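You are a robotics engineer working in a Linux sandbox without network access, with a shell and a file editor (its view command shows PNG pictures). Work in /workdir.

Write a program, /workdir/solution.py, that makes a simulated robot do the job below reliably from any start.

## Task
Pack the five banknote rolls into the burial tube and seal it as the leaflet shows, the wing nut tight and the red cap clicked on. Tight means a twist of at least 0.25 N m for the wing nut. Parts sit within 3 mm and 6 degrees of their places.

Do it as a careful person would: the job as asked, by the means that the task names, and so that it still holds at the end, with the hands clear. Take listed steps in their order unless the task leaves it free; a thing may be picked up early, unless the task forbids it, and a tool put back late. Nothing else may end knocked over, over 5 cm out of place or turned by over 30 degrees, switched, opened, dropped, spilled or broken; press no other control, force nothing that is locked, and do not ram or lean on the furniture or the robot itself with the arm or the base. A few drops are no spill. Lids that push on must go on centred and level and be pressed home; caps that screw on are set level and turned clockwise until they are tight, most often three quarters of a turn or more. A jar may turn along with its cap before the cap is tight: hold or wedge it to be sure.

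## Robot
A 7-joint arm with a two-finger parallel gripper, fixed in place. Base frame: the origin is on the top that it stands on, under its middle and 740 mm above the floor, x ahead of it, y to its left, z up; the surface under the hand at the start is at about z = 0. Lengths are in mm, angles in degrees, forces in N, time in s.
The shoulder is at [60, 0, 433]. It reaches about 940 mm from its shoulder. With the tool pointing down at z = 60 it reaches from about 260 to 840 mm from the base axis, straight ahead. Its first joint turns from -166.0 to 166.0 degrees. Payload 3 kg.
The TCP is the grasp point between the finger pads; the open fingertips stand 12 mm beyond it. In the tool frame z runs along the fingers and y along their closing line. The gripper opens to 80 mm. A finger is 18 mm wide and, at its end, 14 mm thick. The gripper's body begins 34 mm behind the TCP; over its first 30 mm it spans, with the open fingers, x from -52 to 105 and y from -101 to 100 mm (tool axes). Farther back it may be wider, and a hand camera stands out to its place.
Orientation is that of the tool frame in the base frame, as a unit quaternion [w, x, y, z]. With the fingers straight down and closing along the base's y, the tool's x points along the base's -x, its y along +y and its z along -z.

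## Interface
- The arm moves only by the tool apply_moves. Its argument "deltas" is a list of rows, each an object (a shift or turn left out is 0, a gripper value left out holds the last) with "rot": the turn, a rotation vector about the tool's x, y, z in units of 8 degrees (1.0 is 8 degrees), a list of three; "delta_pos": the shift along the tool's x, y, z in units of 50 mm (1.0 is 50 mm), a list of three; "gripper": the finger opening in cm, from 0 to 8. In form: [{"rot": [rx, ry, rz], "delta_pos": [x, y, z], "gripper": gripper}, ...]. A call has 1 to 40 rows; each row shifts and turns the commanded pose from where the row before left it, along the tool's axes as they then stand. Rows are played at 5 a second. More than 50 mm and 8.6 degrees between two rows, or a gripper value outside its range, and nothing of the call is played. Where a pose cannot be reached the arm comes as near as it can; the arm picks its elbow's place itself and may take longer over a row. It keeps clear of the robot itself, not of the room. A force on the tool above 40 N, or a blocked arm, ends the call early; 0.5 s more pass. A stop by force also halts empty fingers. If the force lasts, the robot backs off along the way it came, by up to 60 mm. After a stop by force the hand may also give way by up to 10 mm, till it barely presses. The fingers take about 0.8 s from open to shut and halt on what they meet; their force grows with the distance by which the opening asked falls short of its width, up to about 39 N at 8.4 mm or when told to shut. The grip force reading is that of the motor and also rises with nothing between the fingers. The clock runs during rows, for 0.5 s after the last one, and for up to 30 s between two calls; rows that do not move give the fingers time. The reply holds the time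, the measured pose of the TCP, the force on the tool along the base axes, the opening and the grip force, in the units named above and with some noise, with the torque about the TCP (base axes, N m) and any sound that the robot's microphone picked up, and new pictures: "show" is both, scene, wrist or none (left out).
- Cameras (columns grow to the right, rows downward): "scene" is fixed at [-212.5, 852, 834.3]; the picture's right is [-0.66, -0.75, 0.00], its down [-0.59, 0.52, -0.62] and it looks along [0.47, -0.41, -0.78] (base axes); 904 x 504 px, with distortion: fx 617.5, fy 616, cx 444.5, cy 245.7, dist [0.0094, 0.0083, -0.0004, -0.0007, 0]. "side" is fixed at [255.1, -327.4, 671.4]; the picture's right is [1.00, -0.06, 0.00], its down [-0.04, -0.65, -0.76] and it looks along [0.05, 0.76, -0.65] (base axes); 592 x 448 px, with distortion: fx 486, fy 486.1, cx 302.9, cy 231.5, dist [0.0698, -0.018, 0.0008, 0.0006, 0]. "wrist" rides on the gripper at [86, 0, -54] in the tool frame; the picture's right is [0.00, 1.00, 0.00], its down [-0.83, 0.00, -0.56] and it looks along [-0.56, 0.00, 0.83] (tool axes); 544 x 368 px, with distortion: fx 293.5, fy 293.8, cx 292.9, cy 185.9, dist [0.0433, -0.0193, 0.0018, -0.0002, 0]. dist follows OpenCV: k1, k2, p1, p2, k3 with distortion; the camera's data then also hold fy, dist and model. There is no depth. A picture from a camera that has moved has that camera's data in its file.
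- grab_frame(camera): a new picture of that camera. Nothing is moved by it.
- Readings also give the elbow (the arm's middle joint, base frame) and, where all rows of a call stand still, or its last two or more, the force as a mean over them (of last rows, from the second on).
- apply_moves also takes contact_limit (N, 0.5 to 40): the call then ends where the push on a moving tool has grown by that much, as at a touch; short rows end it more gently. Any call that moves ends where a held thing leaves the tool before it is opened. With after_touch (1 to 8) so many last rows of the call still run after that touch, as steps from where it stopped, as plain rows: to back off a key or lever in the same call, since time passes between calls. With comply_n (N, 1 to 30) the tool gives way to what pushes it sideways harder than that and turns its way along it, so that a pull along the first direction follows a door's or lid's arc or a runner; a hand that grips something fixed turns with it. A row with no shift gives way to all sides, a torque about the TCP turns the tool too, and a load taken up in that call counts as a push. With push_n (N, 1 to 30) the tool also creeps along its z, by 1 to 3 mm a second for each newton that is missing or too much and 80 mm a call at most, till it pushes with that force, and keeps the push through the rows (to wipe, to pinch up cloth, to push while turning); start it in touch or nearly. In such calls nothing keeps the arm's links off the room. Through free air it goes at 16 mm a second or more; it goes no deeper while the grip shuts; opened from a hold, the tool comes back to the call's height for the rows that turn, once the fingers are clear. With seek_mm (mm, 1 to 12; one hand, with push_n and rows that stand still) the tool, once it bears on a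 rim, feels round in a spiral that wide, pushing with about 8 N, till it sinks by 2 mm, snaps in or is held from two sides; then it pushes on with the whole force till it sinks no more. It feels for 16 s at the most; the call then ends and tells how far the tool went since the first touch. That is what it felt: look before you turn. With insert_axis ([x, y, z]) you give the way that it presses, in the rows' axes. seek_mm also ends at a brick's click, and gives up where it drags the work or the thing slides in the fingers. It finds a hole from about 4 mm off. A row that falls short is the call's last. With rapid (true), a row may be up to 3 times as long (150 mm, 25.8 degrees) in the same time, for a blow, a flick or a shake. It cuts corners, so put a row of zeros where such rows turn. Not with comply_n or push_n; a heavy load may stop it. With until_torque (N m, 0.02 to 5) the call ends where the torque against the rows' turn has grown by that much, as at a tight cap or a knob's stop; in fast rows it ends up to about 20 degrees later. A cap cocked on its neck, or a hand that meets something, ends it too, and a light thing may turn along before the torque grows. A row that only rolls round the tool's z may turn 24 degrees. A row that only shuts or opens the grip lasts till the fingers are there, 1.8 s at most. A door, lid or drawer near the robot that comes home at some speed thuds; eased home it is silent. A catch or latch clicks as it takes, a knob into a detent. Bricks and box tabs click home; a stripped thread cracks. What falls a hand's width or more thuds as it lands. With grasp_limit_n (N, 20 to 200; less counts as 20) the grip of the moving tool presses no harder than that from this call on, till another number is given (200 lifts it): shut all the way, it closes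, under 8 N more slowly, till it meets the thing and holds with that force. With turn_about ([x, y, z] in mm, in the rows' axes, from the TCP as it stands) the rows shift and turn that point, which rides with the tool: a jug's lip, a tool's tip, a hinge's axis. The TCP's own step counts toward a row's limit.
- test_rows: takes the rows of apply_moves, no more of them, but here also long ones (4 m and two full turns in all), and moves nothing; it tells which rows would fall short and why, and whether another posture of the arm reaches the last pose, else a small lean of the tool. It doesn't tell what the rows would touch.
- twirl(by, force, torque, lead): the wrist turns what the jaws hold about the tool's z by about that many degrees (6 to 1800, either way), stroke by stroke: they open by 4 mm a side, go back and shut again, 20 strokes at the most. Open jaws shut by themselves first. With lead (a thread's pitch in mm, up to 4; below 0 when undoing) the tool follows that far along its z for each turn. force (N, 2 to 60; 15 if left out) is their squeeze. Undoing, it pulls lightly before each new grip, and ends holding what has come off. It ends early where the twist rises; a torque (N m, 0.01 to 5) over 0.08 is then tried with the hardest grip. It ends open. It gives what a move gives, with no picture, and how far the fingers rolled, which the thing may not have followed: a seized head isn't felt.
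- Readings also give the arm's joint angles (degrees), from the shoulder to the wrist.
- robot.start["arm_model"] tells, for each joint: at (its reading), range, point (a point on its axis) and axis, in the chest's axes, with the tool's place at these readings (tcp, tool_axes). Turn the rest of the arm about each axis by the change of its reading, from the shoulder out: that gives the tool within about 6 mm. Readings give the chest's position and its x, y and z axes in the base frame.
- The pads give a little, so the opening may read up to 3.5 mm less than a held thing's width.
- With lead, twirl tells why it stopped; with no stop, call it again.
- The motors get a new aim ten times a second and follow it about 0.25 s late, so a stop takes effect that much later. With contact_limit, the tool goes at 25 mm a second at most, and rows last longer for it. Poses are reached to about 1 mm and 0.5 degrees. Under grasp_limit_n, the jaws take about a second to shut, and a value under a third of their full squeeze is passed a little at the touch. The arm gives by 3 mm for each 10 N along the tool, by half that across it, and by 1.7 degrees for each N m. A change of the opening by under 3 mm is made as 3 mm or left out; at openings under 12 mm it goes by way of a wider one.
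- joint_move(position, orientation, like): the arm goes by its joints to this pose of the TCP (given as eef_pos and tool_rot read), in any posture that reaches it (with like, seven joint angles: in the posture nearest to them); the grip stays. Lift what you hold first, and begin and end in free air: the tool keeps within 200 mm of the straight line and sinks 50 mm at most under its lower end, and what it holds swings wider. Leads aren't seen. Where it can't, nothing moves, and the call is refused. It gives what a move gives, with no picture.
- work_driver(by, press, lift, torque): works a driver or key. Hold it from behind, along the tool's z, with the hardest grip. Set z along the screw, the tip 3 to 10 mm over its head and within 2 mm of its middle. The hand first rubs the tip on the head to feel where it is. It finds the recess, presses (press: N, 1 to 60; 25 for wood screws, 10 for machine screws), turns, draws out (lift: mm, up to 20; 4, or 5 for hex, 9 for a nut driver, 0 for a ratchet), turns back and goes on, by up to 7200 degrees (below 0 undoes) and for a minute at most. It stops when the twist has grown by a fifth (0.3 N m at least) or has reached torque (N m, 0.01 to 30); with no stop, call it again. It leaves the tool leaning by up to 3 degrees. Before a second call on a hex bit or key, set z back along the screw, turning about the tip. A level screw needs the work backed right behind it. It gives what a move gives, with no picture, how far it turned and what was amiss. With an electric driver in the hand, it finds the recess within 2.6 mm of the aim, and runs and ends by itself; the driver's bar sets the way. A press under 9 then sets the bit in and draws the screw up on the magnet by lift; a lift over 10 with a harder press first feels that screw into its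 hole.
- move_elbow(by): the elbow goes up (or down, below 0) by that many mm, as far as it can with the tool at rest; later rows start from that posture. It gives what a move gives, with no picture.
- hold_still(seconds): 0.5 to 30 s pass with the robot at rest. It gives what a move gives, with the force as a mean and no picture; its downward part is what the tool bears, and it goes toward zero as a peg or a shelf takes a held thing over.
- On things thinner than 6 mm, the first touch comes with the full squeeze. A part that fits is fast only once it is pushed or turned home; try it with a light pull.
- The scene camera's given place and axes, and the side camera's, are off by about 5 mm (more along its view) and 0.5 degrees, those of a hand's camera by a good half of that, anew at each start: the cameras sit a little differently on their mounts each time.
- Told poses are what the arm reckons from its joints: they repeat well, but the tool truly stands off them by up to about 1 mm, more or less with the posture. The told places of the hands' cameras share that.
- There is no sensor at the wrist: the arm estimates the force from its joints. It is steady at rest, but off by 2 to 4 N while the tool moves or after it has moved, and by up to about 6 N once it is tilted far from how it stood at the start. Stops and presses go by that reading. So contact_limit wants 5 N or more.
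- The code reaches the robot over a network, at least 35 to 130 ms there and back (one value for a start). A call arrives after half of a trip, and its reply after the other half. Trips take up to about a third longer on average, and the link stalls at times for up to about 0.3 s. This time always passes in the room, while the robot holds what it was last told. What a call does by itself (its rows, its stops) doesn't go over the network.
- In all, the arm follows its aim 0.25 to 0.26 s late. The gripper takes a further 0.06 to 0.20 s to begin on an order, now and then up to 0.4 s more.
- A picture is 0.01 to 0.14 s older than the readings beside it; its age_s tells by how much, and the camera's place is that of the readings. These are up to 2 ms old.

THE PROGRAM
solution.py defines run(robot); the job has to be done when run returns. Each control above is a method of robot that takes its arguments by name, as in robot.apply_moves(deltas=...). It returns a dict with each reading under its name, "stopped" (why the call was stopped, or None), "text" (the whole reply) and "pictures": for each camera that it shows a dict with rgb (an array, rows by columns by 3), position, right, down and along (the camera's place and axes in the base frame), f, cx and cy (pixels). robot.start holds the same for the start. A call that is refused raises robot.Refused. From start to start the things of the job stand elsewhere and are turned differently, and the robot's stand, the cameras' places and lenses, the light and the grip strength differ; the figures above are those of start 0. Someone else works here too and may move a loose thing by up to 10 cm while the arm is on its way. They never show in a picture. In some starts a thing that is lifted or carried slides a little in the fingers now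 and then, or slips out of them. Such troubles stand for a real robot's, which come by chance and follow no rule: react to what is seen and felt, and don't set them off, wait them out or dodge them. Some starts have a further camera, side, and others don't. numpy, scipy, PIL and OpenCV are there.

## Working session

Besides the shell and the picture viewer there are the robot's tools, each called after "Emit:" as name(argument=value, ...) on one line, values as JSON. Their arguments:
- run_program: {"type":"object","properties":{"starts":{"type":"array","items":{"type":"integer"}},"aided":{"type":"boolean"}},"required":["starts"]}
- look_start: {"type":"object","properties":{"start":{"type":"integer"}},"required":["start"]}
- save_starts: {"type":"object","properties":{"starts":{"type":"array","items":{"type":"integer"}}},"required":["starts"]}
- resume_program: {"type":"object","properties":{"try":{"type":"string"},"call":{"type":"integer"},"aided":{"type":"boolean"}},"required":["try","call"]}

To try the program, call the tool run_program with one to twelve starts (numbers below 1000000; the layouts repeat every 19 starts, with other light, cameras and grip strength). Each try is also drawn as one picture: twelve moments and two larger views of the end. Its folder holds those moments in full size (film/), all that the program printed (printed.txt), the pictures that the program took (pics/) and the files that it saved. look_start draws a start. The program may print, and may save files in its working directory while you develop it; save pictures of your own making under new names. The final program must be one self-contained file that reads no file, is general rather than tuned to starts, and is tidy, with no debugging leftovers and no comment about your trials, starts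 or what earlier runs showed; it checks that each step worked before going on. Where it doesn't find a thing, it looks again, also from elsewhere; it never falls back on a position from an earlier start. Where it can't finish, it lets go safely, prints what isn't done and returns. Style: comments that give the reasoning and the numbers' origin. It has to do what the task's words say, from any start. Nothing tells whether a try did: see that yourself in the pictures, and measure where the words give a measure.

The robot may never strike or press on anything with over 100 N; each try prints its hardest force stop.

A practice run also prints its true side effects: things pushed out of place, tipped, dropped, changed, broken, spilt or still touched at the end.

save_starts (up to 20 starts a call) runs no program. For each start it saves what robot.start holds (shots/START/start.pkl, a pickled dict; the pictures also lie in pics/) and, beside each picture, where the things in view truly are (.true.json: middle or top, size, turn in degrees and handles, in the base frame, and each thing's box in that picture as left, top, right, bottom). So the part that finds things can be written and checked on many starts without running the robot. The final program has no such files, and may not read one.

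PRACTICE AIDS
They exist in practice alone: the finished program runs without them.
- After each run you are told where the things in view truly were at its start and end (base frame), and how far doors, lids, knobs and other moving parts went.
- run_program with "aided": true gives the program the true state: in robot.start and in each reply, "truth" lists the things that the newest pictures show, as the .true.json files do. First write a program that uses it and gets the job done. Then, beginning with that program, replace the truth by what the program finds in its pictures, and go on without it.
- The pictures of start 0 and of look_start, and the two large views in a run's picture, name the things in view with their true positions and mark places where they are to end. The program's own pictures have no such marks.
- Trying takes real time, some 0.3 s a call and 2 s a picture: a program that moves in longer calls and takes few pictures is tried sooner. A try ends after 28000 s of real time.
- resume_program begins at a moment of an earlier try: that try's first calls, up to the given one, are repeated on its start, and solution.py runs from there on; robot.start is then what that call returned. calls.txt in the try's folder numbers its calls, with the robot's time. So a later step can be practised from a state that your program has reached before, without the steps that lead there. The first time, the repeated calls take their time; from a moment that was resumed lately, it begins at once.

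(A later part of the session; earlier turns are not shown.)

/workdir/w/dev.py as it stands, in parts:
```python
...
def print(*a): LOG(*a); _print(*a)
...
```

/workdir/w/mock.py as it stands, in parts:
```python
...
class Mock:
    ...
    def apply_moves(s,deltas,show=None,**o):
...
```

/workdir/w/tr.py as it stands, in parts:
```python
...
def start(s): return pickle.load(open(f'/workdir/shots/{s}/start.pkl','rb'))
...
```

```bash
cd /workdir && cat src/c_arm.py src/b_parts.py
```

```text
# ---------------------------------------------------------------------------------------------
# The robot's body. Lengths and ranges are those of robot.start["arm_model"] with all joints at 0;
# the joints turn about z and y by turns. The elbow is only used as far as the straight arm, at 27 degrees.

SHOULDER = np.array([60.0, 0.0, 433.0])
LINKS = np.array([[0, 0, 0], [0, 0, 0], [0, 0, 316], [82.5, 0, 0], [-82.5, 0, 384], [0, 0, 0],
                  [-88, 0, 207]], float)
RANGES = np.array([[-164, 164], [-99, 99], [-164, 164], [27, 174], [-164, 164], [-33, 179],
                   [-209, 119]], float)

# The stand: plate, column and camera mast. Then the arm's own foot.
STAND = Thing(Shape([box((-210, 153), (-130, 215), (66, 101)), Tube(95, 0, 70),
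                     Tube(38, 100, 1500, at=(-160, 170))], 40), np.eye(4))
TRUNK = Thing(Shape([Tube(76, 100, 250, at=(60, 0)), box((-100, 60), (-95, 95), (100, 235)),
                     Tube(66, 250, 400, at=(60, 0))]), np.eye(4))

# Balls that cover the links: (joint, x, y, z, radius) in the frame behind that joint.
BALLS = np.array([
    (0, 0, -68, 0, 60), (0, 0, 0, 0, 62), (0, 0, 68, 0, 60), (0, 0, -35, -65, 60),
    (1, 0, 35, 65, 60), (1, 0, 0, 135, 60), (2, 0, 0, -110, 60), (2, 25, 20, -55, 60),
    (3, 0, 58, 0, 56), (3, 0, 0, 0, 58), (3, 0, -58, 0, 56), (3, -50, -25, 50, 60),
    (4, 0, 0, -275, 60), (4, 0, 10, -220, 60), (4, 0, 48, -175, 48), (4, 0, 75, -130, 42),
    (4, 0, 85, -90, 42), (4, 0, 85, -48, 46), (4, 0, 80, 0, 53), (4, 0, 35, 0, 55),
    (5, 0, -8, 0, 53), (5, -45, 0, 0, 52), (5, -88, 0, -40, 49), (5, -88, 0, -5, 49),
    (5, -88, 0, 35, 48), (6, 0, 0, -135, 49), (6, 16, -62, -124, 29), (6, -16, -62, -124, 29),
    (6, 0, 62, -113, 16), (6, 0, 90, -113, 16),
    (6, 0, -72, -68, 42), (6, 0, 0, -68, 42), (6, 0, 72, -68, 42), (6, 92, 0, -66, 24),
    (6, -38, 0, -62, 26), (6, 0, 45, -10, 24), (6, 0, -45, -10, 24)], float)
UPPER_ARM, FOREARM, WRIST, HAND = slice(0, 8), slice(8, 17), slice(17, 30), slice(30, None)


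def lattice(block, pitch):
    """Points all over a block of eight corners that are listed as by box()."""
    c = block.corners.reshape(2, 2, 2, 3)
    counts = [int(np.ceil(norm(np.diff(c, axis=k), axis=-1).max() / pitch)) + 1 for k in range(3)]
    weights = [np.c_[np.linspace(1, 0, n), np.linspace(0, 1, n)] for n in counts]
    outer = np.ones(counts, bool)
    outer[1:-1, 1:-1, 1:-1] = False
    return np.einsum("ia,jb,kc,abcd->ijkd", *weights, c)[outer]


def fingers(opening):
    """Tip, slanting shank and root of both fingers, in the tool frame."""
    pieces = [((-9, 9), [(0, 12), (0, -3.5), (14, 12), (14, -3.5)]),
              ((-10, 10), [(6, -3.5), (15, -24), (15.5, -3.5), (31, -24)]),
              ((-10.5, 10.5), [(12, -24), (12, -34), (31, -24), (31, -34)])]
    return [Block([(x, side * (opening / 2 + out), z) for x in xs for out, z in outline])
            for side in (1, -1) for xs, outline in pieces]


# The palm, the box on its back, the camera and its stalk.
HAND_BODY = np.concatenate([lattice(block, 7.5) for block in (
    Block([(s * x, y, z) for s in (-1, 1) for y in (-101, 101) for x, z in ((19, -34), (27, -104))]),
    box((-52, -24), (-16, 16), (-82, -42)),
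    prism([(73, -64), (99, -47), (86, -86), (112, -68)], (-14, 14)),
    prism([(24, -102), (24, -87), (84, -81), (78, -68)], (-6, 6)))])


@lru_cache(maxsize=None)
def finger_points(opening):
    return np.concatenate([lattice(block, 5.0) for block in fingers(opening)])


def hand_points(opening):
    return np.concatenate([HAND_BODY, finger_points(round(opening * 2) / 2)])


def frames(q):
    """The poses behind the seven joints, the last being the tool's; q may hold many postures."""
    q = np.asarray(q, float)
    out = np.zeros(q.shape + (4, 4))
    place, R = SHOULDER, np.eye(3)
    for i in range(7):
        place, R = place + R @ LINKS[i], R @ spin(1 if i % 2 else 2, q[..., i])
        out[..., i, :3, :3], out[..., i, :3, 3], out[..., i, 3, 3] = R, place, 1
    return out


def headroom(q):
    """Degrees left to each joint."""
    return np.minimum(q - RANGES[:, 0], RANGES[:, 1] - q)


def postures(T):
    """All postures that reach a tool pose, found in closed form for each angle of the last joint:
    that fixes the wrist's middle, whose distance gives the elbow, and so on inward."""
    q7 = np.arange(*RANGES[6], 1.5)
    F6 = T[:3, :3] @ spin(2, -q7)
    wrist = T[:3, 3] - F6 @ LINKS[6] - SHOULDER
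    upper, lower = LINKS[2] + LINKS[3], LINKS[4]
    cosine = ((wrist ** 2).sum(1) - upper @ upper - lower @ lower) / (2 * norm(upper) * norm(lower))
    found = []
    with np.errstate(invalid="ignore"):
        q4 = np.degrees(np.arccos(cosine) + np.arccos(unit(upper) @ unit(lower)))
        in4, in6 = spin(1, -q4) @ upper + lower, np.einsum("nji,nj->ni", F6, wrist)
        roll = np.degrees(np.arcsin(-in6[:, 1] / in4[:, 0]))
        for q5 in (roll, wrap(180 - roll)):
            q6 = np.arctan2(in4[:, 0] * np.cos(np.radians(q5)), in4[:, 2]) - np.arctan2(in6[:, 0], in6[:, 2])
            q6 = wrap(np.degrees(q6) - RANGES[5].mean()) + RANGES[5].mean()
            F3 = F6 @ spin(1, -q6) @ spin(2, -q5) @ spin(1, -q4)
            for s in (1, -1):
                shoulder = np.degrees([np.arctan2(s * F3[:, 1, 2], s * F3[:, 0, 2]),
                                       s * np.arccos(F3[:, 2, 2]),
                                       np.arctan2(s * F3[:, 2, 1], -s * F3[:, 2, 0])])
                found.append(np.c_[shoulder.T, q4, q5, q6, q7])
        found = np.concatenate(found)
        return found[(headroom(found) > 3).all(1)]


def follow(q, path):
    """The postures that rows along a path lead to: the arm takes the least joint motion."""
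    trail = [q]
    scale = np.array([0.003] * 3 + [1.0] * 3)      # brings mm and radians to a like size
    for T in path:
        for _ in range(2):
            F = frames(q)
            axes = np.where((np.arange(7) % 2)[:, None], F[..., :3, 1], F[..., :3, 2])
            tool = F[:, 6]
            J = np.concatenate([np.cross(axes, tool[:, None, :3, 3] - F[..., :3, 3]), axes], -1) * scale
            bend = np.cross(tool[:, :3, :3], T[:3, :3], axis=-2).sum(-1) / 2
            error = np.c_[T[:3, 3] - tool[:, :3, 3], bend] * scale
            weights = np.linalg.solve(np.swapaxes(J, 1, 2) @ J + 1e-5 * np.eye(6), error[..., None])
            q = q + np.degrees(J @ weights)[..., 0]
        trail.append(q)
    return np.stack(trail, 1)


def arm_gap(q, things):
    """The least gap of the arm's links to the things and to the robot itself."""
    F = frames(q)[..., BALLS[:, 0].astype(int), :, :]
    P, r = np.einsum("...ij,...j->...i", F[..., :3, :3], BALLS[:, 1:4]) + F[..., :3, 3], BALLS[:, 4]
    links, outer = slice(4, HAND.start), slice(WRIST.start, None)
    least = np.minimum(gap(P[..., links, :], things, r[links]), gap(P[..., outer, :], [TRUNK], r[outer]))
    for a, b in ((UPPER_ARM, outer), (FOREARM, HAND)):
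        apart = norm(P[..., a, None, :] - P[..., None, b, :], axis=-1) - r[a, None] - r[b]
        least = np.minimum(least, apart.min((-1, -2)))
    return least


def strain(q):
    """How awkward a posture is: joints near their ends, the elbow or wrist swung out."""
    return (0.25 * (np.clip(16 - headroom(q), 0, None) ** 2).sum(-1)
            + 0.25 * np.abs(q[..., 2]) + 0.15 * np.abs(q[..., 4]) + np.clip(np.abs(q[..., 4]) - 110, 0, None))


def journey(a, b):
    """The effort of a joint move, in degrees; the last joint alone does little harm."""
    return norm((b - a) * [1, 1, 1, 1, 0.8, 0.8, 0.5], axis=-1)


ARM_MARGIN = 10.0       # the balls are generous, so the true gap is wider


def best_posture(path, things, near, spare=3.0):
    """The cost and the postures along a path of tool poses, or None where the arm can't make it
    with spare degrees left to each joint. The path begins at its tightest pose; rows retrace it
    the same way in both directions."""
    q = postures(path[0])
    if not len(q):
        return None
    q = q[np.argsort(strain(q) + 0.2 * journey(near, q))]
    _, first = np.unique((q / 14).round(), axis=0, return_index=True)
    steps = [T for A, B in zip(path, path[1:]) for T in between(A, B, 20, 10)]
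    trails = follow(q[np.sort(first)[:40]], steps)
    arrives = norm(frames(trails[:, -1])[:, 6, :3, 3] - path[-1][:3, 3], axis=1) < 1
    trails = trails[arrives & (headroom(trails).min((1, 2)) > spare)]
    if not len(trails):
        return None
    clear = arm_gap(trails, things).min(1)
    cost = strain(trails).max(1) + 0.2 * journey(near, trails[:, -1]) + 2 * np.clip(25 - clear, 0, None)
    cost[clear < ARM_MARGIN] = np.inf
    best = cost.argmin()
    return (cost[best], trails[best]) if np.isfinite(cost[best]) else None


def route(start, goal, things, points):
    """Postures to pass so that joint moves from start to goal keep the arm and the points (the
    hand and its load, in the tool frame) clear: straight, or by way of postures out of a cloud
    that lies above the straight way. Branches grow through the cloud from both ends till they meet."""
    def room(q):
        # With the margin of 22 mm, the 8 keep the hand outside the 26 that the robot insists on.
        tool = put(frames(q)[..., 6, :, :], points)
        return np.min([gap(tool, things), gap(tool, [TRUNK]) - 8, arm_gap(q, things) + 12], axis=0)

    margin = min(22.0, room(np.array([start, goal])).min() - 2)

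    def free(a, b):
        way = np.linspace(a, b, int(np.abs(b - a).max() / 2.5) + 2)
        return all(room(part).min() >= margin for part in (way[::6], way))

    if free(start, goal):
        return [goal]
    cloud = np.concatenate([follow(q[None], between(T, raised(T, 280), 20, 10))[0, 2::3]
                            for q in np.linspace(start, goal, 5) for T in [frames(q)[6]]])
    random, trees = np.random.default_rng(0), ([[start]], [[goal]])

    def length(way):        # each stop costs time too
        return journey(np.array(way[:-1]), np.array(way[1:])).sum() + 25 * len(way)

    for spread in (0, 12, 25, 40, 60, 60):
        stops = random.normal(np.repeat(cloud, 3, axis=0), spread) if spread else cloud
        stops = stops.clip(RANGES[:, 0] + 5, RANGES[:, 1] - 5)
        for tree, q in itertools.product(trees, stops[room(stops) > margin]):
            nearest = min(tree, key=lambda branch: journey(branch[-1], q))
            for branch in (tree[0], nearest):
                if free(branch[-1], q):
                    tree.append(branch + [q])
                    break
        pairs = sorted(itertools.product(*trees), key=lambda pair: journey(pair[0][-1], pair[1][-1]))[:150]
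        for out, back in sorted(pairs, key=lambda pair: length(pair[0] + pair[1][::-1])):
            if free(out[-1], back[-1]):
                return out[1:] + back[::-1][np.array_equal(out[-1], back[-1]):]
    raise Trouble("no clear way for the arm")


def straight_legs(a, b):
    """A joint move in legs that joint_move takes as they are: it allows 200 mm of bulge and
    50 mm of sag."""
    P = frames(np.linspace(a, b, 15))[:, 6, :3, 3]
    bulge = norm(P - np.linspace(P[0], P[-1], 15), axis=1).max()
    if bulge < 150 and P[:, 2].min() > min(P[0, 2], P[-1, 2]) - 30:
        return [b]
    return straight_legs(a, (a + b) / 2) + straight_legs((a + b) / 2, b)


class Arm:
    """The robot's controls in the base frame. Rows count from the commanded pose, kept in aim."""

    def __init__(self, robot):
        self.robot, self.clicked = robot, False
        self.note(robot.start)
        self.aim = self.tool

    def note(self, reply):
        w, x, y, z = reply["tool_rot"]
        self.reply, self.width = reply, reply["width"]
        self.tool = pose(Rotation.from_quat([x, y, z, w]).as_matrix(), reply["eef_pos"])
        self.q = np.array(reply["joint angles"])
        self.clicked |= bool(re.search("heard: .*(snap|click)", reply.get("text", "")))
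        return reply

    def astray(self):
        """Poses are reached to 1 mm and 0.5 degrees; more means a load or a lost aim."""
        return norm(self.tool[:3, 3] - self.aim[:3, 3]) > 1.6 or norm(twist(self.tool, self.aim)) > 0.9

    def move(self, *targets, speed=200.0, sweep=8.0, opening=None, rest=0, loaded=False, **options):
        """Straight lines through the targets at speed mm/s; a target may be a pair (pose, speed).
        Returns why the call was stopped, or None. Unless loaded, a lost aim is taken anew."""
        if not loaded and self.astray():
            self.aim = self.tool
        path = [self.aim]
        for target in targets:
            T, pace = target if isinstance(target, tuple) else (target, speed)
            path += between(path[-1], T, pace / 5, sweep)
        # Rows are played at 5 a second, 40 to a call, in units of 8 degrees, 50 mm and 1 cm.
        rows = [{"rot": (twist(A, B) / 8).round(6).tolist(),
                 "delta_pos": (put(inv(A), B[:3, 3]) / 50).round(6).tolist()}
                for A, B in zip(path, path[1:])] + [{} for _ in range(rest)]
        if opening is not None:
            rows[0]["gripper"] = float(np.clip(opening, 0, 80)) / 10
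        show = options.pop("show", None)
        for first in range(0, len(rows), 40):
            extra = {"show": show} if show and first + 40 >= len(rows) else {}
            reply = self.note(self.robot.apply_moves(deltas=rows[first:first + 40], **options, **extra))
            if reply["stopped"]:
                self.aim = self.tool
                return reply["stopped"]
        self.aim = path[-1]
        return None

    def glide(self, *targets, **options):
        """A move through free air, which has to arrive."""
        stopped = self.move(*targets, **options)
        if stopped or norm(self.tool[:3, 3] - self.aim[:3, 3]) > 5:
            raise Trouble(f"the hand did not arrive ({stopped})")

    def grip(self, opening, **options):
        self.move(opening=opening, rest=1, loaded=True, **options)

    def travel(self, goal, things, points):
        """Go to a posture by the joints, round the things."""
        for stop in route(self.q, goal, things, points):
            for q in straight_legs(self.q, stop):
                self.leg(q)

    def leg(self, q, halvings=3):
        """One joint move. A refused one is made in halves, and a refused short one by rows."""
        T = frames(q)[6]
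        x, y, z, w = Rotation.from_matrix(T[:3, :3]).as_quat().tolist()
        try:
            self.note(self.robot.joint_move(position=T[:3, 3].tolist(), orientation=[w, x, y, z],
                                            like=q.tolist()))
        except self.robot.Refused:
            if not halvings:
                return self.glide(T)
            self.leg((self.q + q) / 2, halvings - 1)
            return self.leg(q, halvings - 1)
        self.aim = self.tool if self.reply["stopped"] else T
        if self.reply["stopped"]:
            raise Trouble(f"the arm was stopped on its way ({self.reply['stopped']})")

# ---------------------------------------------------------------------------------------------
# The kit. A part's origin is the middle of its underside, with z up as in the leaflet.

BORE = 4.3                                  # all that goes on the 8 mm rod has this hole
CUPS = [put(turn(Z * 72 * k), X * 35.1) for k in range(5)]
CUP_FLOOR, CUP_RIM = 4.0, 21.5
WING = [(8.2, 1.3), (22.4, 8.2), (24.7, 18.0), (20.1, 21.3), (8.2, 11.5)]

SHAPES = {shape.name: shape for shape in (
    Shape([Tube(58, 0, 6, bore=52.1)], 6, "ring"),
    Shape([Tube(27, 0, 14, bore=4.5)], 3, "puck", "blue"),
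    Shape([Tube(50.5, 0, CUP_FLOOR, bore=BORE), Tube(8, CUP_FLOOR, 48, bore=BORE)]
          + [Tube(15.15, CUP_FLOOR, CUP_RIM, bore=12.65, at=c[:2]) for c in CUPS], 5, "carrier"),
    Shape([Tube(10.7, 0, 2, top=12), Tube(12, 2, 63), Tube(12, 63, 65, top=10.7), Tube(1.7, -0.1, 65.1)],
          2.5, "roll", "orange"),
    Shape([Tube(55.2, 0, 110, bore=52.1)], 6, "pipe"),
    Shape([Tube(51.5, 0, 10, bore=BORE), Tube(57.8, 10, 16, bore=BORE), Tube(20.5, 16, 31.5, bore=BORE)],
          4, "lid"),
    Shape([Tube(15, 0, 9, bore=4.4)], 2, "washer"),
    Shape([Tube(9.3, 0, 12, bore=4.2), Tube(9.3, 12, 13, bore=4.2, top=8.1), prism(WING, (-1.8, 1.8)),
           prism([(-x, z) for x, z in WING], (-1.8, 1.8))], 1.8, "nut"),
    Shape([Tube(7.4, 0, 20.5, bore=4), Tube(7.4, 20.5, 23, top=4)], 1.5, "cap", "red", dome=20))}

SMALL, STEEL, DISCS = ("washer", "nut", "cap"), ("washer", "nut"), ("washer", "puck")

# The foot: a square plate, the spigot that ring and pipe go round, and the rod.
PLATE, SPIGOT, ROD_TIP = 10.0, 24.0, 186.0
FOOT = Shape([box((-60, 60), (-60, 60), (0, PLATE)), Tube(51.5, PLATE, SPIGOT, top=49.3),
              Tube(4, SPIGOT, ROD_TIP)], 5)

# Where each part's underside comes to rest, above the foot's: the heights of the parts under it.
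# The nut slides down to where its thread takes, and is then screwed down onto the washer.
SEATS = {"ring": PLATE, "puck": SPIGOT, "carrier": SPIGOT + 14, "pipe": PLATE + 6, "lid": 116.0,
         "washer": 147.5, "nut": 164.0, "cap": 177.4}
NUT_DOWN, THREAD_PITCH = 156.5, 1.25        # an M8 thread

# The board's frame: the origin is on the table under its middle, x points to the leaflet, y along
# the board. Fixed on it are the foot's frame, two rails for the ring and five roll holders.
BOARD_TOP, RAIL_TOP, BOARD_HALF = 8.0, 14.0, np.array([150.0, 350.0])
FOOT_PLACE = np.array([30.0, 0.0, BOARD_TOP])
RAILS = [box((12, 128), (y - 3, y + 3), (BOARD_TOP, RAIL_TOP)) for y in (130, 190)]
HOLDERS = [Tube(17, BOARD_TOP, 16, bore=12.8, at=(x, 295)) for x in range(-110, 111, 55)]
BOARD = Shape([box((-150, 150), (-350, 350), (0, BOARD_TOP))], 10,
              lines=rectangle(144, 344, BOARD_TOP) + rectangle(68.6, 68.6, 16, 30)
              + rectangle(60.8, 60.8, 16, 30))
FRAME = Shape([box((-38.6, 98.6), (-68.6, 68.6), (BOARD_TOP, 16))], 4,
              lines=rectangle(68.6, 68.6, 16, 30) + rectangle(60.8, 60.8, 16, 30))
FITTINGS = Shape(RAILS + HOLDERS, 6)

# The leaflet leans back at 60 degrees on a prop; the origin is under its lower edge.
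CARD = [(0, -210, 5), (0, 210, 5), (148, 210, 266), (148, -210, 266)]
LEAFLET = Shape([prism([(-3, 0), (195, 0), (153, 266), (148, 266)], (-210, 210))], 10,
                lines=list(zip(CARD, CARD[1:] + CARD[:1])))
LEAFLET_PLACE = np.array([169.5, 0.0, 0.0])

# The table, and the two walls of the corner it stands in (the board's frame).
TABLE = Shape([box((-1500, 1500), (-1500, 1500), (-300, 0))], 500)
WALLS = Shape([box((365, 900), (-1500, 1500), (0, 1500)), box((-1500, 900), (620, 1200), (0, 1500))], 500)
```

```bash
cd /workdir && tail -16 runs/048_start151/calls.txt; cmp solution.py runs/048_start151/solution.py && echo same
cat > solution.py <<'E'
def run(robot):
    print(robot.start["text"][:900])
E
```

```text
390 787.9 s apply_moves
391 793.3 s apply_moves
392 794.7 s apply_moves
393 795.7 s apply_moves
394 796.9 s apply_moves
395 798.2 s apply_moves
396 802.1 s joint_move
397 803.4 s joint_move
398 804.1 s apply_moves
399 807.2 s apply_moves
400 808.3 s apply_moves
401 810.9 s apply_moves
402 813.7 s apply_moves
403 815.3 s apply_moves
404 816.6 s apply_moves
405 818.5 s apply_moves
same
```

Emit:
resume_program(try="048_start151", call=402)

```text
start 151: the program ran to its end; ended at 813 s after 0 calls; force stops 0; side effects: tube tip is still touched; picture: runs/049_start151/film.png
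truly, at the start (base frame, mm): seal ring middle [388.0, 160.0, 17.0], turned -90.0 degrees; drying puck middle [234.0, -36.0, 15.0], turned 87.0 degrees; roll carrier middle [240.0, 170.0, 32.0], turned -90.0 degrees; orange banknote roll middle [342.0, 314.0, 41.0], turned 0.0 degrees; orange banknote roll middle [215.0, 402.0, 12.0], turned -167.0 degrees; orange banknote roll middle [397.0, 340.0, 41.0], turned 169.0 degrees; orange banknote roll middle [263.0, 295.0, 41.0], turned -90.0 degrees; orange banknote roll middle [308.0, 397.0, 12.0], turned -176.0 degrees; drain pipe middle [388.0, -160.0, 63.0], turned -90.0 degrees; tube lid middle [240.0, -175.0, 24.0], turned -90.0 degrees; sealing washer middle [420.0, -338.0, 13.0], turned -51.0 degrees; wing nut middle [362.0, -331.0, 19.0], turned 75.0 degrees; rod cap middle [198.0, -335.0, 15.0], turned 66.0 degrees
truly, at the end (base frame, mm): seal ring middle [349.0, -1.0, 21.0], turned -111.0 degrees; drying puck middle [347.0, 0.0, 39.0], turned 111.0 degrees; roll carrier middle [348.0, 0.0, 70.0], turned -87.0 degrees; orange banknote roll middle [321.0, -21.0, 83.0], turned 161.0 degrees; orange banknote roll middle [360.0, -32.0, 83.0], turned 109.0 degrees; orange banknote roll middle [318.0, 19.0, 83.0], turned -86.0 degrees; orange banknote roll middle [382.0, 2.0, 83.0], turned -4.0 degrees; drain pipe middle [348.0, 0.0, 79.0], turned -82.0 degrees; tube lid middle [348.0, 0.0, 140.0], turned -41.0 degrees; sealing washer middle [348.0, 0.0, 160.0], turned -6.0 degrees; wing nut middle [348.0, 0.0, 176.0], turned 49.0 degrees; rod cap middle [348.0, 0.0, 197.0], turned -22.0 degrees; tube foot middle [348.0, 0.0, 101.0], turned -91.0 degrees; green parts board middle [318.0, 0.0, 8.0],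 turned -90.0 degrees; burial tube leaflet middle [580.0, -46.0, 133.0], turned -90.0 degrees
clock: 813.2
eef_pos: [348.4, -0.8, 220.3]
tool_rot: [0.0, 0.866, -0.501, -0.001]
force: [-2.2, -0.3, 4.0]
torque: [0.26, -0.23, -0.07]
width: 0.0
grasp_force: 0.1
joint angles: [-63.0, -68.8, 87.3, 168.7, 83.0, 69.8, -171.0]
elbow: [0.9, 299.0, 551.2]
joints allow a turn about the tool's z of: [290.0, -40.0]
chest position: [0.0, 0.1, 432.9]
chest axes: [[1.0, 0.0, 0.0], [0.0, 1.0, 0.0], [0.0, 0.0, 1.0]]
heard: snap
stopped in row 12: the force on the tool changed by as much as was asked; the commanded pose now lies on the row's line, as far along as the tool got
```

```bash
cd /workdir && cat > solution.py <<'E'
def run(robot):
    print(robot.start["text"][:900])
    r = robot.apply_moves(deltas=[{"delta_pos": [0, 0, 1.17 / 50]}] * 17, contact_limit=30)
    print(r["text"][:900])
E
```

```text
(no output)
```

Emit:
resume_program(try="048_start151", call=401)

```text
start 151: the program ran to its end; ended at 813 s after 1 calls; force stops 0; side effects: tube tip is still touched; picture: runs/050_start151/film.png
truly, at the start (base frame, mm): seal ring middle [388.0, 160.0, 17.0], turned -90.0 degrees; drying puck middle [234.0, -36.0, 15.0], turned 87.0 degrees; roll carrier middle [240.0, 170.0, 32.0], turned -90.0 degrees; orange banknote roll middle [342.0, 314.0, 41.0], turned 0.0 degrees; orange banknote roll middle [215.0, 402.0, 12.0], turned -167.0 degrees; orange banknote roll middle [397.0, 340.0, 41.0], turned 169.0 degrees; orange banknote roll middle [263.0, 295.0, 41.0], turned -90.0 degrees; orange banknote roll middle [308.0, 397.0, 12.0], turned -176.0 degrees; drain pipe middle [388.0, -160.0, 63.0], turned -90.0 degrees; tube lid middle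 [240.0, -175.0, 24.0], turned -90.0 degrees; sealing washer middle [420.0, -338.0, 13.0], turned -51.0 degrees; wing nut middle [362.0, -331.0, 19.0], turned 75.0 degrees; rod cap middle [198.0, -335.0, 15.0], turned 66.0 degrees
truly, at the end (base frame, mm): seal ring middle [349.0, -1.0, 21.0], turned -111.0 degrees; drying puck middle [347.0, 0.0, 39.0], turned 111.0 degrees; roll carrier middle [348.0, 0.0, 70.0], turned -87.0 degrees; orange banknote roll middle [321.0, -21.0, 83.0], turned 161.0 degrees; orange banknote roll middle [360.0, -32.0, 83.0], turned 109.0 degrees; orange banknote roll middle [318.0, 19.0, 83.0], turned -86.0 degrees; orange banknote roll middle [382.0, 2.0, 83.0], turned -4.0 degrees; drain pipe middle [348.0, 0.0, 79.0], turned -82.0 degrees; tube lid middle [348.0, 0.0, 140.0], turned -41.0 degrees; sealing washer middle [348.0, 0.0, 160.0], turned -6.0 degrees; wing nut middle [348.0, 0.0, 176.0], turned 49.0 degrees; rod cap middle [348.0, 0.0, 197.0], turned -22.0 degrees; tube foot middle [348.0, 0.0, 101.0], turned -91.0 degrees; green parts board middle [318.0, 0.0, 8.0], turned -90.0 degrees; burial tube leaflet middle [580.0, -46.0, 133.0], turned -90.0 degrees
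clock: 810.4
eef_pos: [347.8, -0.5, 221.5]
tool_rot: [-0.001, 0.866, -0.501, 0.0]
force: [-1.3, -0.1, -0.1]
torque: [0.11, -0.17, -0.07]
width: 0.0
grasp_force: 0.1
joint angles: [-62.7, -69.4, 87.1, 168.8, 83.1, 70.5, -170.9]
elbow: [-2.1, 299.0, 548.2]
joints allow a turn about the tool's z of: [290.0, -40.0]
chest position: [0.0, 0.1, 432.9]
chest axes: [[1.0, 0.0, 0.0], [0.0, 1.0, 0.0], [0.0, 0.0, 1.0]]
stopped in row 9: the force on the tool changed by as much as was asked; the commanded pose now lies on the row's line, as far along as the tool got
clock: 813.0
eef_pos: [348.4, -0.6, 220.6]
tool_rot: [0.0, 0.866, -0.501, -0.001]
force: [-1.0, -0.8, 3.6]
torque: [0.13, -0.07, -0.02]
width: 0.0
grasp_force: 0.1
joint angles: [-63.0, -68.8, 87.3, 168.7, 83.0, 69.8, -171.0]
elbow: [0.9, 298.9, 551.0]
joints allow a turn about the tool's z of: [290.0, -40.0]
chest position: [0.0, 0.1, 432.9]
chest axes: [[1.0, 0.0, 0.0], [0.0, 1.0, 0.0], [0.0, 0.0, 1.0]]
heard: snap
stopped in row 11: the force on the tool changed by as much as was asked; the commanded pose now lies on the row's line, as far along as the tool got
```

```bash
cd /workdir && cp w/final_048.py solution.py && cmp solution.py runs/048_start151/solution.py && echo restored
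```

```text
restored
```

```bash
cd /workdir && python3 - <<'E'
for s in (151,152):
    L=[l.split() for l in open(f'runs/048_start{s}/calls.txt')]
    t=0;out=[]
    for l in L:
        d=float(l[1])-t;t=float(l[1]); out.append(f"{l[0]}{'J' if l[3][0]=='j' else ':'}{d:.1f}")
    print(s)
    for i in range(0,len(out),20): print(' '.join(out[i:i+20]))
E
grep -l "above\|exceed" runs/*/log.txt 2>/dev/null | head; cat runs/*/log.txt | grep STOP | sed -e 's/.*STOP//; s/row [0-9]*/row N/; s/[0-9.]\+/N/g' | sort | uniq -c | sort -rn | head
```

```text
151
1J1.8 2:0.8 3J1.4 4:0.7 5J1.5 6:0.8 7J1.6 8:0.8 9J1.5 10:0.8 11J3.4 12:0.8 13J1.6 14:0.8 15J1.4 16:0.8 17J32.0 18:0.7 19:1.1 20:0.7
21:1.3 22:1.9 23:1.0 24:2.0 25J1.6 26J0.9 27:0.8 28:1.1 29:0.7 30:0.9 31:8.0 32:1.0 33:2.1 34:1.4 35J5.0 36:0.8 37:1.2 38:0.8 39:1.2 40:2.0
41:1.5 42:2.4 43J2.3 44:0.8 45:1.1 46:0.8 47:0.9 48:6.0 49:1.0 50:1.5 51:1.0 52J3.3 53J1.6 54:0.8 55:1.0 56:0.8 57:1.2 58:2.0 59:1.0 60:2.1
61J1.3 62J1.0 63:0.8 64:1.2 65:0.7 66:1.0 67:7.2 68:0.9 69:1.8 70:1.4 71J2.5 72:0.7 73J2.5 74:0.7 75J2.6 76:0.7 77J2.1 78:0.7 79J17.5 80J2.4
81:0.7 82:1.1 83:0.8 84:1.2 85:2.0 86:1.3 87:2.0 88J1.8 89:0.8 90:2.1 91:0.7 92:1.1 93:2.9 94:0.8 95:0.8 96:1.2 97:1.9 98:1.1 99J12.7 100:0.8
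101:1.2 102:0.7 103:1.3 104:1.9 105:1.4 106:2.0 107J3.0 108J1.3 109J1.0 110:0.8 111:1.9 112:0.7 113:1.1 114:1.5 115:10.6 116:1.6 117:0.7 118:0.8 119:1.5 120:0.8
121:1.1 122:1.6 123:1.2 124J9.6 125J2.4 126:0.8 127:1.0 128:0.8 129:1.2 130:2.0 131:1.3 132:2.0 133J2.1 134J1.1 135:0.8 136:2.4 137:0.7 138:1.2 139:1.2 140:7.3
141:1.1 142:0.8 143:0.7 144:2.0 145:0.7 146:1.2 147:1.9 148:1.1 149J11.6 150:0.8 151:1.4 152:0.8 153:1.2 154:2.0 155:1.4 156:2.2 157J3.0 158J2.8 159:0.8 160:2.4
161:0.7 162:1.2 163:2.8 164:0.8 165:0.7 166:1.2 167:1.8 168:1.2 169J14.3 170:0.8 171:1.1 172:0.7 173:1.4 174:1.9 175:1.4 176:2.3 177J2.8 178J5.1 179:0.8 180:1.9
181:2.9 182:1.0 183:1.5 184J4.9 185:1.1 186:1.0 187:0.8 188:1.2 189:2.0 190:1.4 191:1.9 192J2.3 193:0.8 194:2.4 195:0.8 196:1.2 197:1.4 198:7.7 199:1.9 200:0.8
201:0.8 202:1.2 203:0.7 204:1.7 205:1.8 206:1.2 207J1.4 208:0.8 209J5.3 210:0.8 211:1.0 212:0.8 213:1.2 214:2.0 215:1.2 216:2.0 217J1.6 218J0.9 219:0.8 220:1.2
221:0.8 222:1.0 223:8.6 224:1.1 225:1.5 226:2.0 227:1.3 228J3.8 229:0.8 230:1.0 231:0.8 232:1.2 233:1.9 234:1.2 235:2.0 236J1.9 237J1.4 238:0.7 239:1.3 240:0.8
241:1.0 242:5.1 243:1.8 244:0.9 245:1.4 246:1.2 247J2.1 248:0.8 249J2.1 250J2.3 251:0.7 252J8.5 253:0.7 254:1.1 255:0.7 256:1.2 257:2.0 258:1.0 259:1.9 260J2.1
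261:0.7 262:1.3 263:0.8 264:1.1 265:4.0 266:1.3 267:1.4 268:1.2 269J3.1 270:1.5 271J5.6 272J2.3 273:0.7 274J17.0 275J1.3 276:0.8 277:1.0 278:0.8 279:1.2 280:2.0
281:1.6 282:2.0 283J1.9 284:0.8 285:1.4 286:0.7 287:1.3 288:2.6 289:0.9 290:1.2 291:1.0 292J4.8 293:0.7 294:1.5 295:2.6 296:1.2 297:5.1 298:1.2 299:2.8 300:0.7
301:1.2 302:5.8 303:1.1 304:2.8 305:0.7 306:1.2 307:8.0 308:1.2 309:2.7 310:0.8 311:1.1 312:5.6 313:1.2 314:2.7 315:0.8 316:1.2 317:5.5 318:1.2 319:2.8 320:0.7
321:1.2 322:6.1 323:1.1 324:2.8 325:0.8 326:1.1 327:5.6 328:1.6 329:2.7 330:0.8 331:1.2 332:5.9 333:1.2 334:2.8 335:0.7 336:1.2 337:6.0 338:1.1 339:2.8 340:0.8
341:1.1 342:5.6 343:1.2 344:2.7 345:0.8 346:1.2 347:5.6 348:1.2 349:2.8 350:0.7 351:1.2 352:5.6 353:1.1 354:2.8 355:0.8 356:1.1 357:3.4 358:1.6 359:1.7 360:1.2
361:1.6 362:0.9 363:1.2 364:1.2 365:1.1 366:1.2 367:1.2 368:1.1 369:1.4 370:1.0 371J2.5 372J2.6 373:1.6 374J2.0 375:0.8 376J6.4 377J1.0 378:0.8 379:1.0 380:0.8
381:1.2 382:2.0 383:1.3 384:2.0 385J5.3 386:0.8 387:1.5 388:0.8 389:1.1 390:1.4 391:5.4 392:1.4 393:1.0 394:1.2 395:1.3 396J3.9 397J1.3 398:0.7 399:3.1 400:1.1
401:2.6 402:2.8 403:1.6 404:1.3 405:1.9
152
1J2.0 2:0.9 3J2.2 4:0.8 5J1.6 6:1.6 7J2.0 8:0.8 9J4.1 10:0.8 11J6.1 12:0.9 13J2.4 14:0.8 15J2.3 16:0.8 17J32.7 18:0.8 19:1.1 20:0.8
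21:1.3 22:2.1 23:1.0 24:2.0 25J2.2 26J1.2 27:0.8 28:1.2 29:0.8 30:0.9 31:8.1 32:1.0 33:2.0 34:1.5 35J10.6 36J1.1 37:0.9 38:1.0 39:0.9 40:1.3
41:2.0 42:1.8 43:2.0 44J1.3 45J1.7 46:0.8 47:1.2 48:0.8 49:1.0 50:6.2 51:1.1 52:1.6 53:1.0 54J4.3 55:0.8 56:1.1 57:0.8 58:1.9 59:2.0 60:1.2
61:2.1 62J1.7 63J1.1 64:0.9 65:1.2 66:0.8 67:1.1 68:7.2 69:1.6 70:1.8 71:1.2 72J3.3 73:0.9 74J2.2 75:0.8 76J2.8 77:0.9 78J2.6 79:0.9 80J10.9
81:0.8 82:1.2 83:0.8 84:1.4 85:2.0 86:1.0 87:2.0 88J3.1 89J1.6 90J1.0 91:0.8 92:2.0 93:0.8 94:1.2 95:3.1 96:0.8 97:0.8 98:1.7 99:1.6 100:1.2
101J9.2 102:0.8 103:1.1 104:0.8 105:1.4 106:2.0 107:1.2 108:2.0 109J3.4 110J1.8 111:0.8 112:2.4 113:0.8 114:1.2 115:3.0 116:0.9 117:0.8 118:1.2 119:0.8 120:1.6
121:1.8 122:1.4 123J8.5 124:0.8 125:1.1 126:0.8 127:1.8 128:2.0 129:1.1 130:2.0 131J4.1 132:0.8 133:2.5 134:0.8 135:1.2 136:3.2 137:0.9 138:0.8 139:1.2 140:1.8
141:1.3 142J6.5 143:0.9 144:1.0 145:0.9 146:1.3 147:2.0 148:1.2 149:2.2 150J4.4 151:0.8 152:2.4 153:0.8 154:1.3 155:3.0 156:0.8 157:0.9 158:1.2 159:1.8 160:1.4
161J3.6 162:0.8 163J7.6 164J2.1 165:1.6 166:1.2 167:0.9 168:1.5 169:2.0 170:1.0 171:2.4 172J3.6 173J1.4 174:0.8 175:2.3 176:2.0 177:1.0 178:1.6 179J5.6 180J1.8
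181:1.5 182:1.1 183:0.8 184:1.3 185:2.0 186:1.2 187:2.1 188J4.2 189J1.8 190:0.8 191:2.4 192:0.8 193:1.4 194:1.8 195:0.8 196:0.8 197:1.8 198:1.9 199:1.2 200J2.7
201:0.8 202J1.6 203J2.9 204:0.8 205J7.3 206:0.9 207:1.1 208:0.8 209:1.3 210:2.0 211:1.2 212:2.1 213J1.8 214J1.8 215:1.6 216:1.3 217:0.9 218:1.0 219:8.7 220:1.2
221:1.1 222:2.0 223:1.4 224J5.2 225:0.8 226:1.1 227:0.9 228:1.2 229:2.1 230:1.7 231:2.0 232J2.1 233J1.1 234:0.8 235:1.3 236:0.9 237:1.1 238:5.1 239:2.1 240:1.5
241:1.4 242:1.2 243J2.4 244:0.8 245J2.2 246J2.2 247:0.8 248J8.1 249:0.8 250:1.1 251:0.8 252:1.3 253:2.1 254:1.2 255:2.1 256J2.6 257J1.1 258:1.6 259:1.4 260:0.8
261:1.2 262:3.9 263:1.4 264:1.5 265:1.6 266J2.4 267J1.5 268:1.6 269J5.8 270J2.3 271:0.8 272J18.7 273J2.3 274:0.9 275:1.1 276:0.8 277:1.3 278:2.0 279:1.5 280:2.0
281J2.2 282J1.3 283:0.8 284:1.5 285:0.8 286:1.3 287:3.1 288:1.0 289:1.2 290:1.2 291J2.7 292J3.0 293:0.8 294:2.3 295:2.6 296:1.0 297:4.4 298:1.3 299:2.8 300:0.8
301:1.2 302:7.7 303:1.3 304:2.8 305:0.8 306:1.2 307:5.7 308:1.2 309:2.8 310:0.8 311:1.3 312:5.6 313:1.3 314:1.2 315:1.2 316:1.2 317:1.5 318:1.2 319:2.8 320:0.8
321:1.2 322:5.7 323:1.2 324:2.8 325:0.8 326:1.3 327:8.8 328:1.2 329:2.9 330:0.8 331:1.2 332:6.8 333:1.3 334:2.8 335:0.8 336:1.2 337:5.5 338:1.2 339:1.3 340:1.2
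341:1.2 342:2.6 343:1.3 344:2.8 345:0.8 346:1.2 347:6.4 348:1.3 349:2.8 350:0.8 351:1.3 352:5.6 353:1.2 354:2.8 355:0.9 356:1.2 357:5.7 358:1.2 359:2.9 360:0.8
361:1.2 362:6.0 363:1.2 364:2.9 365:0.8 366:1.2 367:4.6 368:1.2 369:1.3 370:1.2 371:1.2 372:1.5 373:1.2 374:1.7 375:1.2 376:1.3 377:1.2 378:1.4 379:1.2 380J1.8
381J1.7 382:0.8 383J2.0 384:0.8 385J5.1 386:0.8 387:1.1 388:0.8 389:1.3 390:2.0 391:1.2 392:2.1 393J3.3 394J1.2 395:0.8 396:1.6 397:0.8 398:1.1 399:3.0 400:1.5
401:1.2 402:1.4 403J1.9 404J2.6 405:0.9 406:1.8 407:1.3 408:2.5 409:3.1 410:1.7 411:1.4 412:1.9
    857  apply_moves: stopped in row N: the force on the tool changed by as much as was asked; the commanded pose now lies on the row's line, as far along as the tool got
     85  apply_moves: stopped in row N: the torque grew by the amount asked; the commanded pose is now the measured one
     58  apply_moves: stopped in row N: it sank and bears again, or is held from two sides; the commanded pose is now the measured one
     23  apply_moves: stopped in row N: the held thing left the tool; the commanded pose is now the measured one
     13  joint_move: the held thing left the tool; the commanded pose is now the measured one
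      4  apply_moves: stopped in row N: the force on the tool passed its limit at N N (the readings are from after the stop); the commanded pose is now the measured one
      1  seven attempts with the roll failed
      1  seven attempts with the pipe failed
      1  joint_move: the force on the tool passed its limit at N N (the readings are from after the stop); the commanded pose is now the measured one
```

```bash
cd /workdir && grep -B3 -A3 "passed its limit" runs/*/log.txt | cut -c1-260
```

```text
runs/017_start22/log.txt-#38 98s relocated puck d[-0.   0.1  0. ] r[ 0. -0. -0.] E[-1.5  0.2  0. ] t0/0 merit=0.53 sights=1.0
runs/017_start22/log.txt-#41 102s gripped p[232.4  10.5  22. ] w52.7 g26.6 F[-0.7 -1.1  0.4] off[-0.2 -0.3 -0.1] 
runs/017_start22/log.txt-#46 113s in hand puck d[-0.4  0.2  0.4] r[-0.1 -0.1 -0. ] E[-0.4  1.  -0.6] t0/0 merit=0.49
runs/017_start22/log.txt:   #48 STOP apply_moves: stopped in row 6: the force on the tool passed its limit at 40 N (the readings are from after the stop); the commanded pose is now the measured one
runs/017_start22/log.txt-#48 117s lowered p[ 370.  -260.1   22.2] w52.7 g26.6 F[-0.4 -0.7  0.4] off[ 0.4 -0.8  0.6] lift=0.0
runs/017_start22/log.txt-#50 120s plan puck p[ 369.2 -259.4  148.8] w62.6 g0.0 F[-0.8 -0.7  0.8] take=13.8 leave=38.53 lean=38 w=54.0
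runs/017_start22/log.txt-#53 129s relocated puck d[ 0.1 -0.5  0. ] r[0. 0. 0.] E[-0.5  0.4 -0.1] t0/0 merit=0.52 sights=1.0
--
runs/018_start38/log.txt-Trouble with the cap: the hand did not arrive (None).
runs/018_start38/log.txt-#415 859s stack None d[ 1.  -0.2  0.2] r[-0.1 -0.  -0.1] 
runs/018_start38/log.txt-#418 866s touched p[348.9 399.9 220.5] w0.0 g15.7 F[-0.9 -2.   4.6] off[ 0.2  0.  -0.1] 
runs/018_start38/log.txt:   #419 STOP apply_moves: stopped in row 13: the force on the tool passed its limit at 42 N (the readings are from after the stop); the commanded pose is now the measured one
runs/018_start38/log.txt:#419 869s pressed p[349.9 400.4 220.2] w0.0 g0.1 F[ 0.3 -0.9  3. ] text=stopped in row 13: the force on the tool passed its limit at 42 N (the readings are from after the stop); the commanded pose is now the measured one
runs/018_start38/log.txt-#419 869s cap p[349.9 400.4 220.2] w0.0 g0.1 F[ 0.3 -0.9  3. ] off[ 1.2  0.5 -0.4] clicked=True
runs/018_start38/log.txt-#421 872s stack None d[1.  0.3 0.8] r[-0.3  0.  -0.1] 
runs/018_start38/log.txt-#421 872s placed cap d[1.3 0.  0.6] r[-0.2 -0.1 -0.1] E[ 1.  -0.2  0.6] t0/0 merit=0.51 sights=1.0 free=0.51 dz=-0.01 tilt=0.47
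--
runs/018_start45/log.txt-Trouble with the cap: the hand did not arrive (None).
runs/018_start45/log.txt-#438 948s stack None d[-0.1  0.1 -0. ] r[-0.1  0.  -0.1] 
runs/018_start45/log.txt-#441 954s touched p[347.6 399.6 219.9] w0.0 g18.7 F[-1.5 -0.8  6.8] off[ 0.4 -0.1 -0.3] 
runs/018_start45/log.txt:   #442 STOP apply_moves: stopped in row 13: the force on the tool passed its limit at 44 N (the readings are from after the stop); the commanded pose is now the measured one
runs/018_start45/log.txt:#442 957s pressed p[348.1 400.4 220.3] w0.0 g0.1 F[-0.1  1.1  0.8] text=stopped in row 13: the force on the tool passed its limit at 44 N (the readings are from after the stop); the commanded pose is now the measured one
runs/018_start45/log.txt-#442 957s cap p[348.1 400.4 220.3] w0.0 g0.1 F[-0.1  1.1  0.8] off[0.9 0.7 0.1] clicked=True
runs/018_start45/log.txt-#444 960s stack None d[-0.1  0.1  0.6] r[-0.1  0.1 -0. ] 
runs/018_start45/log.txt-#444 960s placed cap d[-0.2 -0.2  0.2] r[ 0.  -0.1 -0. ] E[-0.9 -0.8 -0. ] t0/0 merit=0.45 sights=1.0 free=0.45 dz=-0.8 tilt=0.56
--
runs/019_start68/log.txt-#262 514s stack None d[0. 0. 0.] r[0. 0. 0.] 
runs/019_start68/log.txt-   #264 STOP apply_moves: stopped in row 22: the force on the tool changed by as much as was asked; the commanded pose now lies on the row's line, as far along as the tool got
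runs/019_start68/log.txt-#264 520s lowered p[351.4  -0.6 157.5] w43.4 g23.6 F[0.  0.7 2.2] off[-0.5  0.3  0.9] lift=0.0
runs/019_start68/log.txt:   #265 STOP apply_moves: stopped in row 7: the force on the tool passed its limit at 40 N (the readings are from after the stop); the commanded pose is now the measured one
runs/019_start68/log.txt:#265 522s pressed p[352.4  -1.  157.1] w43.4 g22.9 F[-1.3 -0.8  2.2] text=stopped in row 7: the force on the tool passed its limit at 40 N (the readings are from after the stop); the commanded pose is now the measured one
runs/019_start68/log.txt-#268 526s stack None d[-0.1  0.6  0.2] r[-0.  -0.   0.1] 
runs/019_start68/log.txt-#268 526s placed lid d[ 0.2 -0.5  0.4] r[ 0.  -0.3  0.2] E[-0.1 -1.2  0.1] t0/0 merit=0.48 sights=0.82 free=0.46 dz=-0.36 tilt=1.79
runs/019_start68/log.txt-== lid at call 268
--
runs/022_start99/log.txt-q [-63.    9.3  39.7 137.3 -10.1  35.9 -15.5]
runs/022_start99/log.txt-#33 0s plan puck p[ 520.  -192.4  264.2] w80.0 g0.1 F[0. 0. 0.] take=98.91 leave=45.86 lean=38 w=54.0
runs/022_start99/log.txt-   #34 JM asked [-58.7  -1.   79.1 169.5  36.6  48.8 -35.1] got [-48.2   1.4  57.5 161.   23.8  44.8 -29. ]
runs/022_start99/log.txt:   #34 STOP joint_move: the force on the tool passed its limit at 200 N (the readings are from after the stop); the commanded pose is now the measured one
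runs/022_start99/log.txt:the arm was stopped on its way (the force on the tool passed its limit at 200 N (the readings are from after the stop); the commanded pose is now the measured one) clock: 4.5
runs/022_start99/log.txt-eef_pos: [328.3, 83.5, 187.4]
runs/022_start99/log.txt-tool_rot: [-0.203, -0.148, 0.955, 0.155]
runs/022_start99/log.txt-force: [-1.0, -1.4, 3.5]
--
runs/022_start99/log.txt-chest position: [-0.2, 0.0, 433.1]
runs/022_start99/log.txt-chest axes: [[1.0, 0.0001, 0.0], [-0.0001, 1.0, 0.0], [0.0, 0.0, 1.0]]
runs/022_start99/log.txt-stops so far: 1, the hardest at 200 N
runs/022_start99/log.txt:stopped: the force on the tool passed its limit at 200 N (the readings are from after the stop); the commanded pose is now the measured one
```

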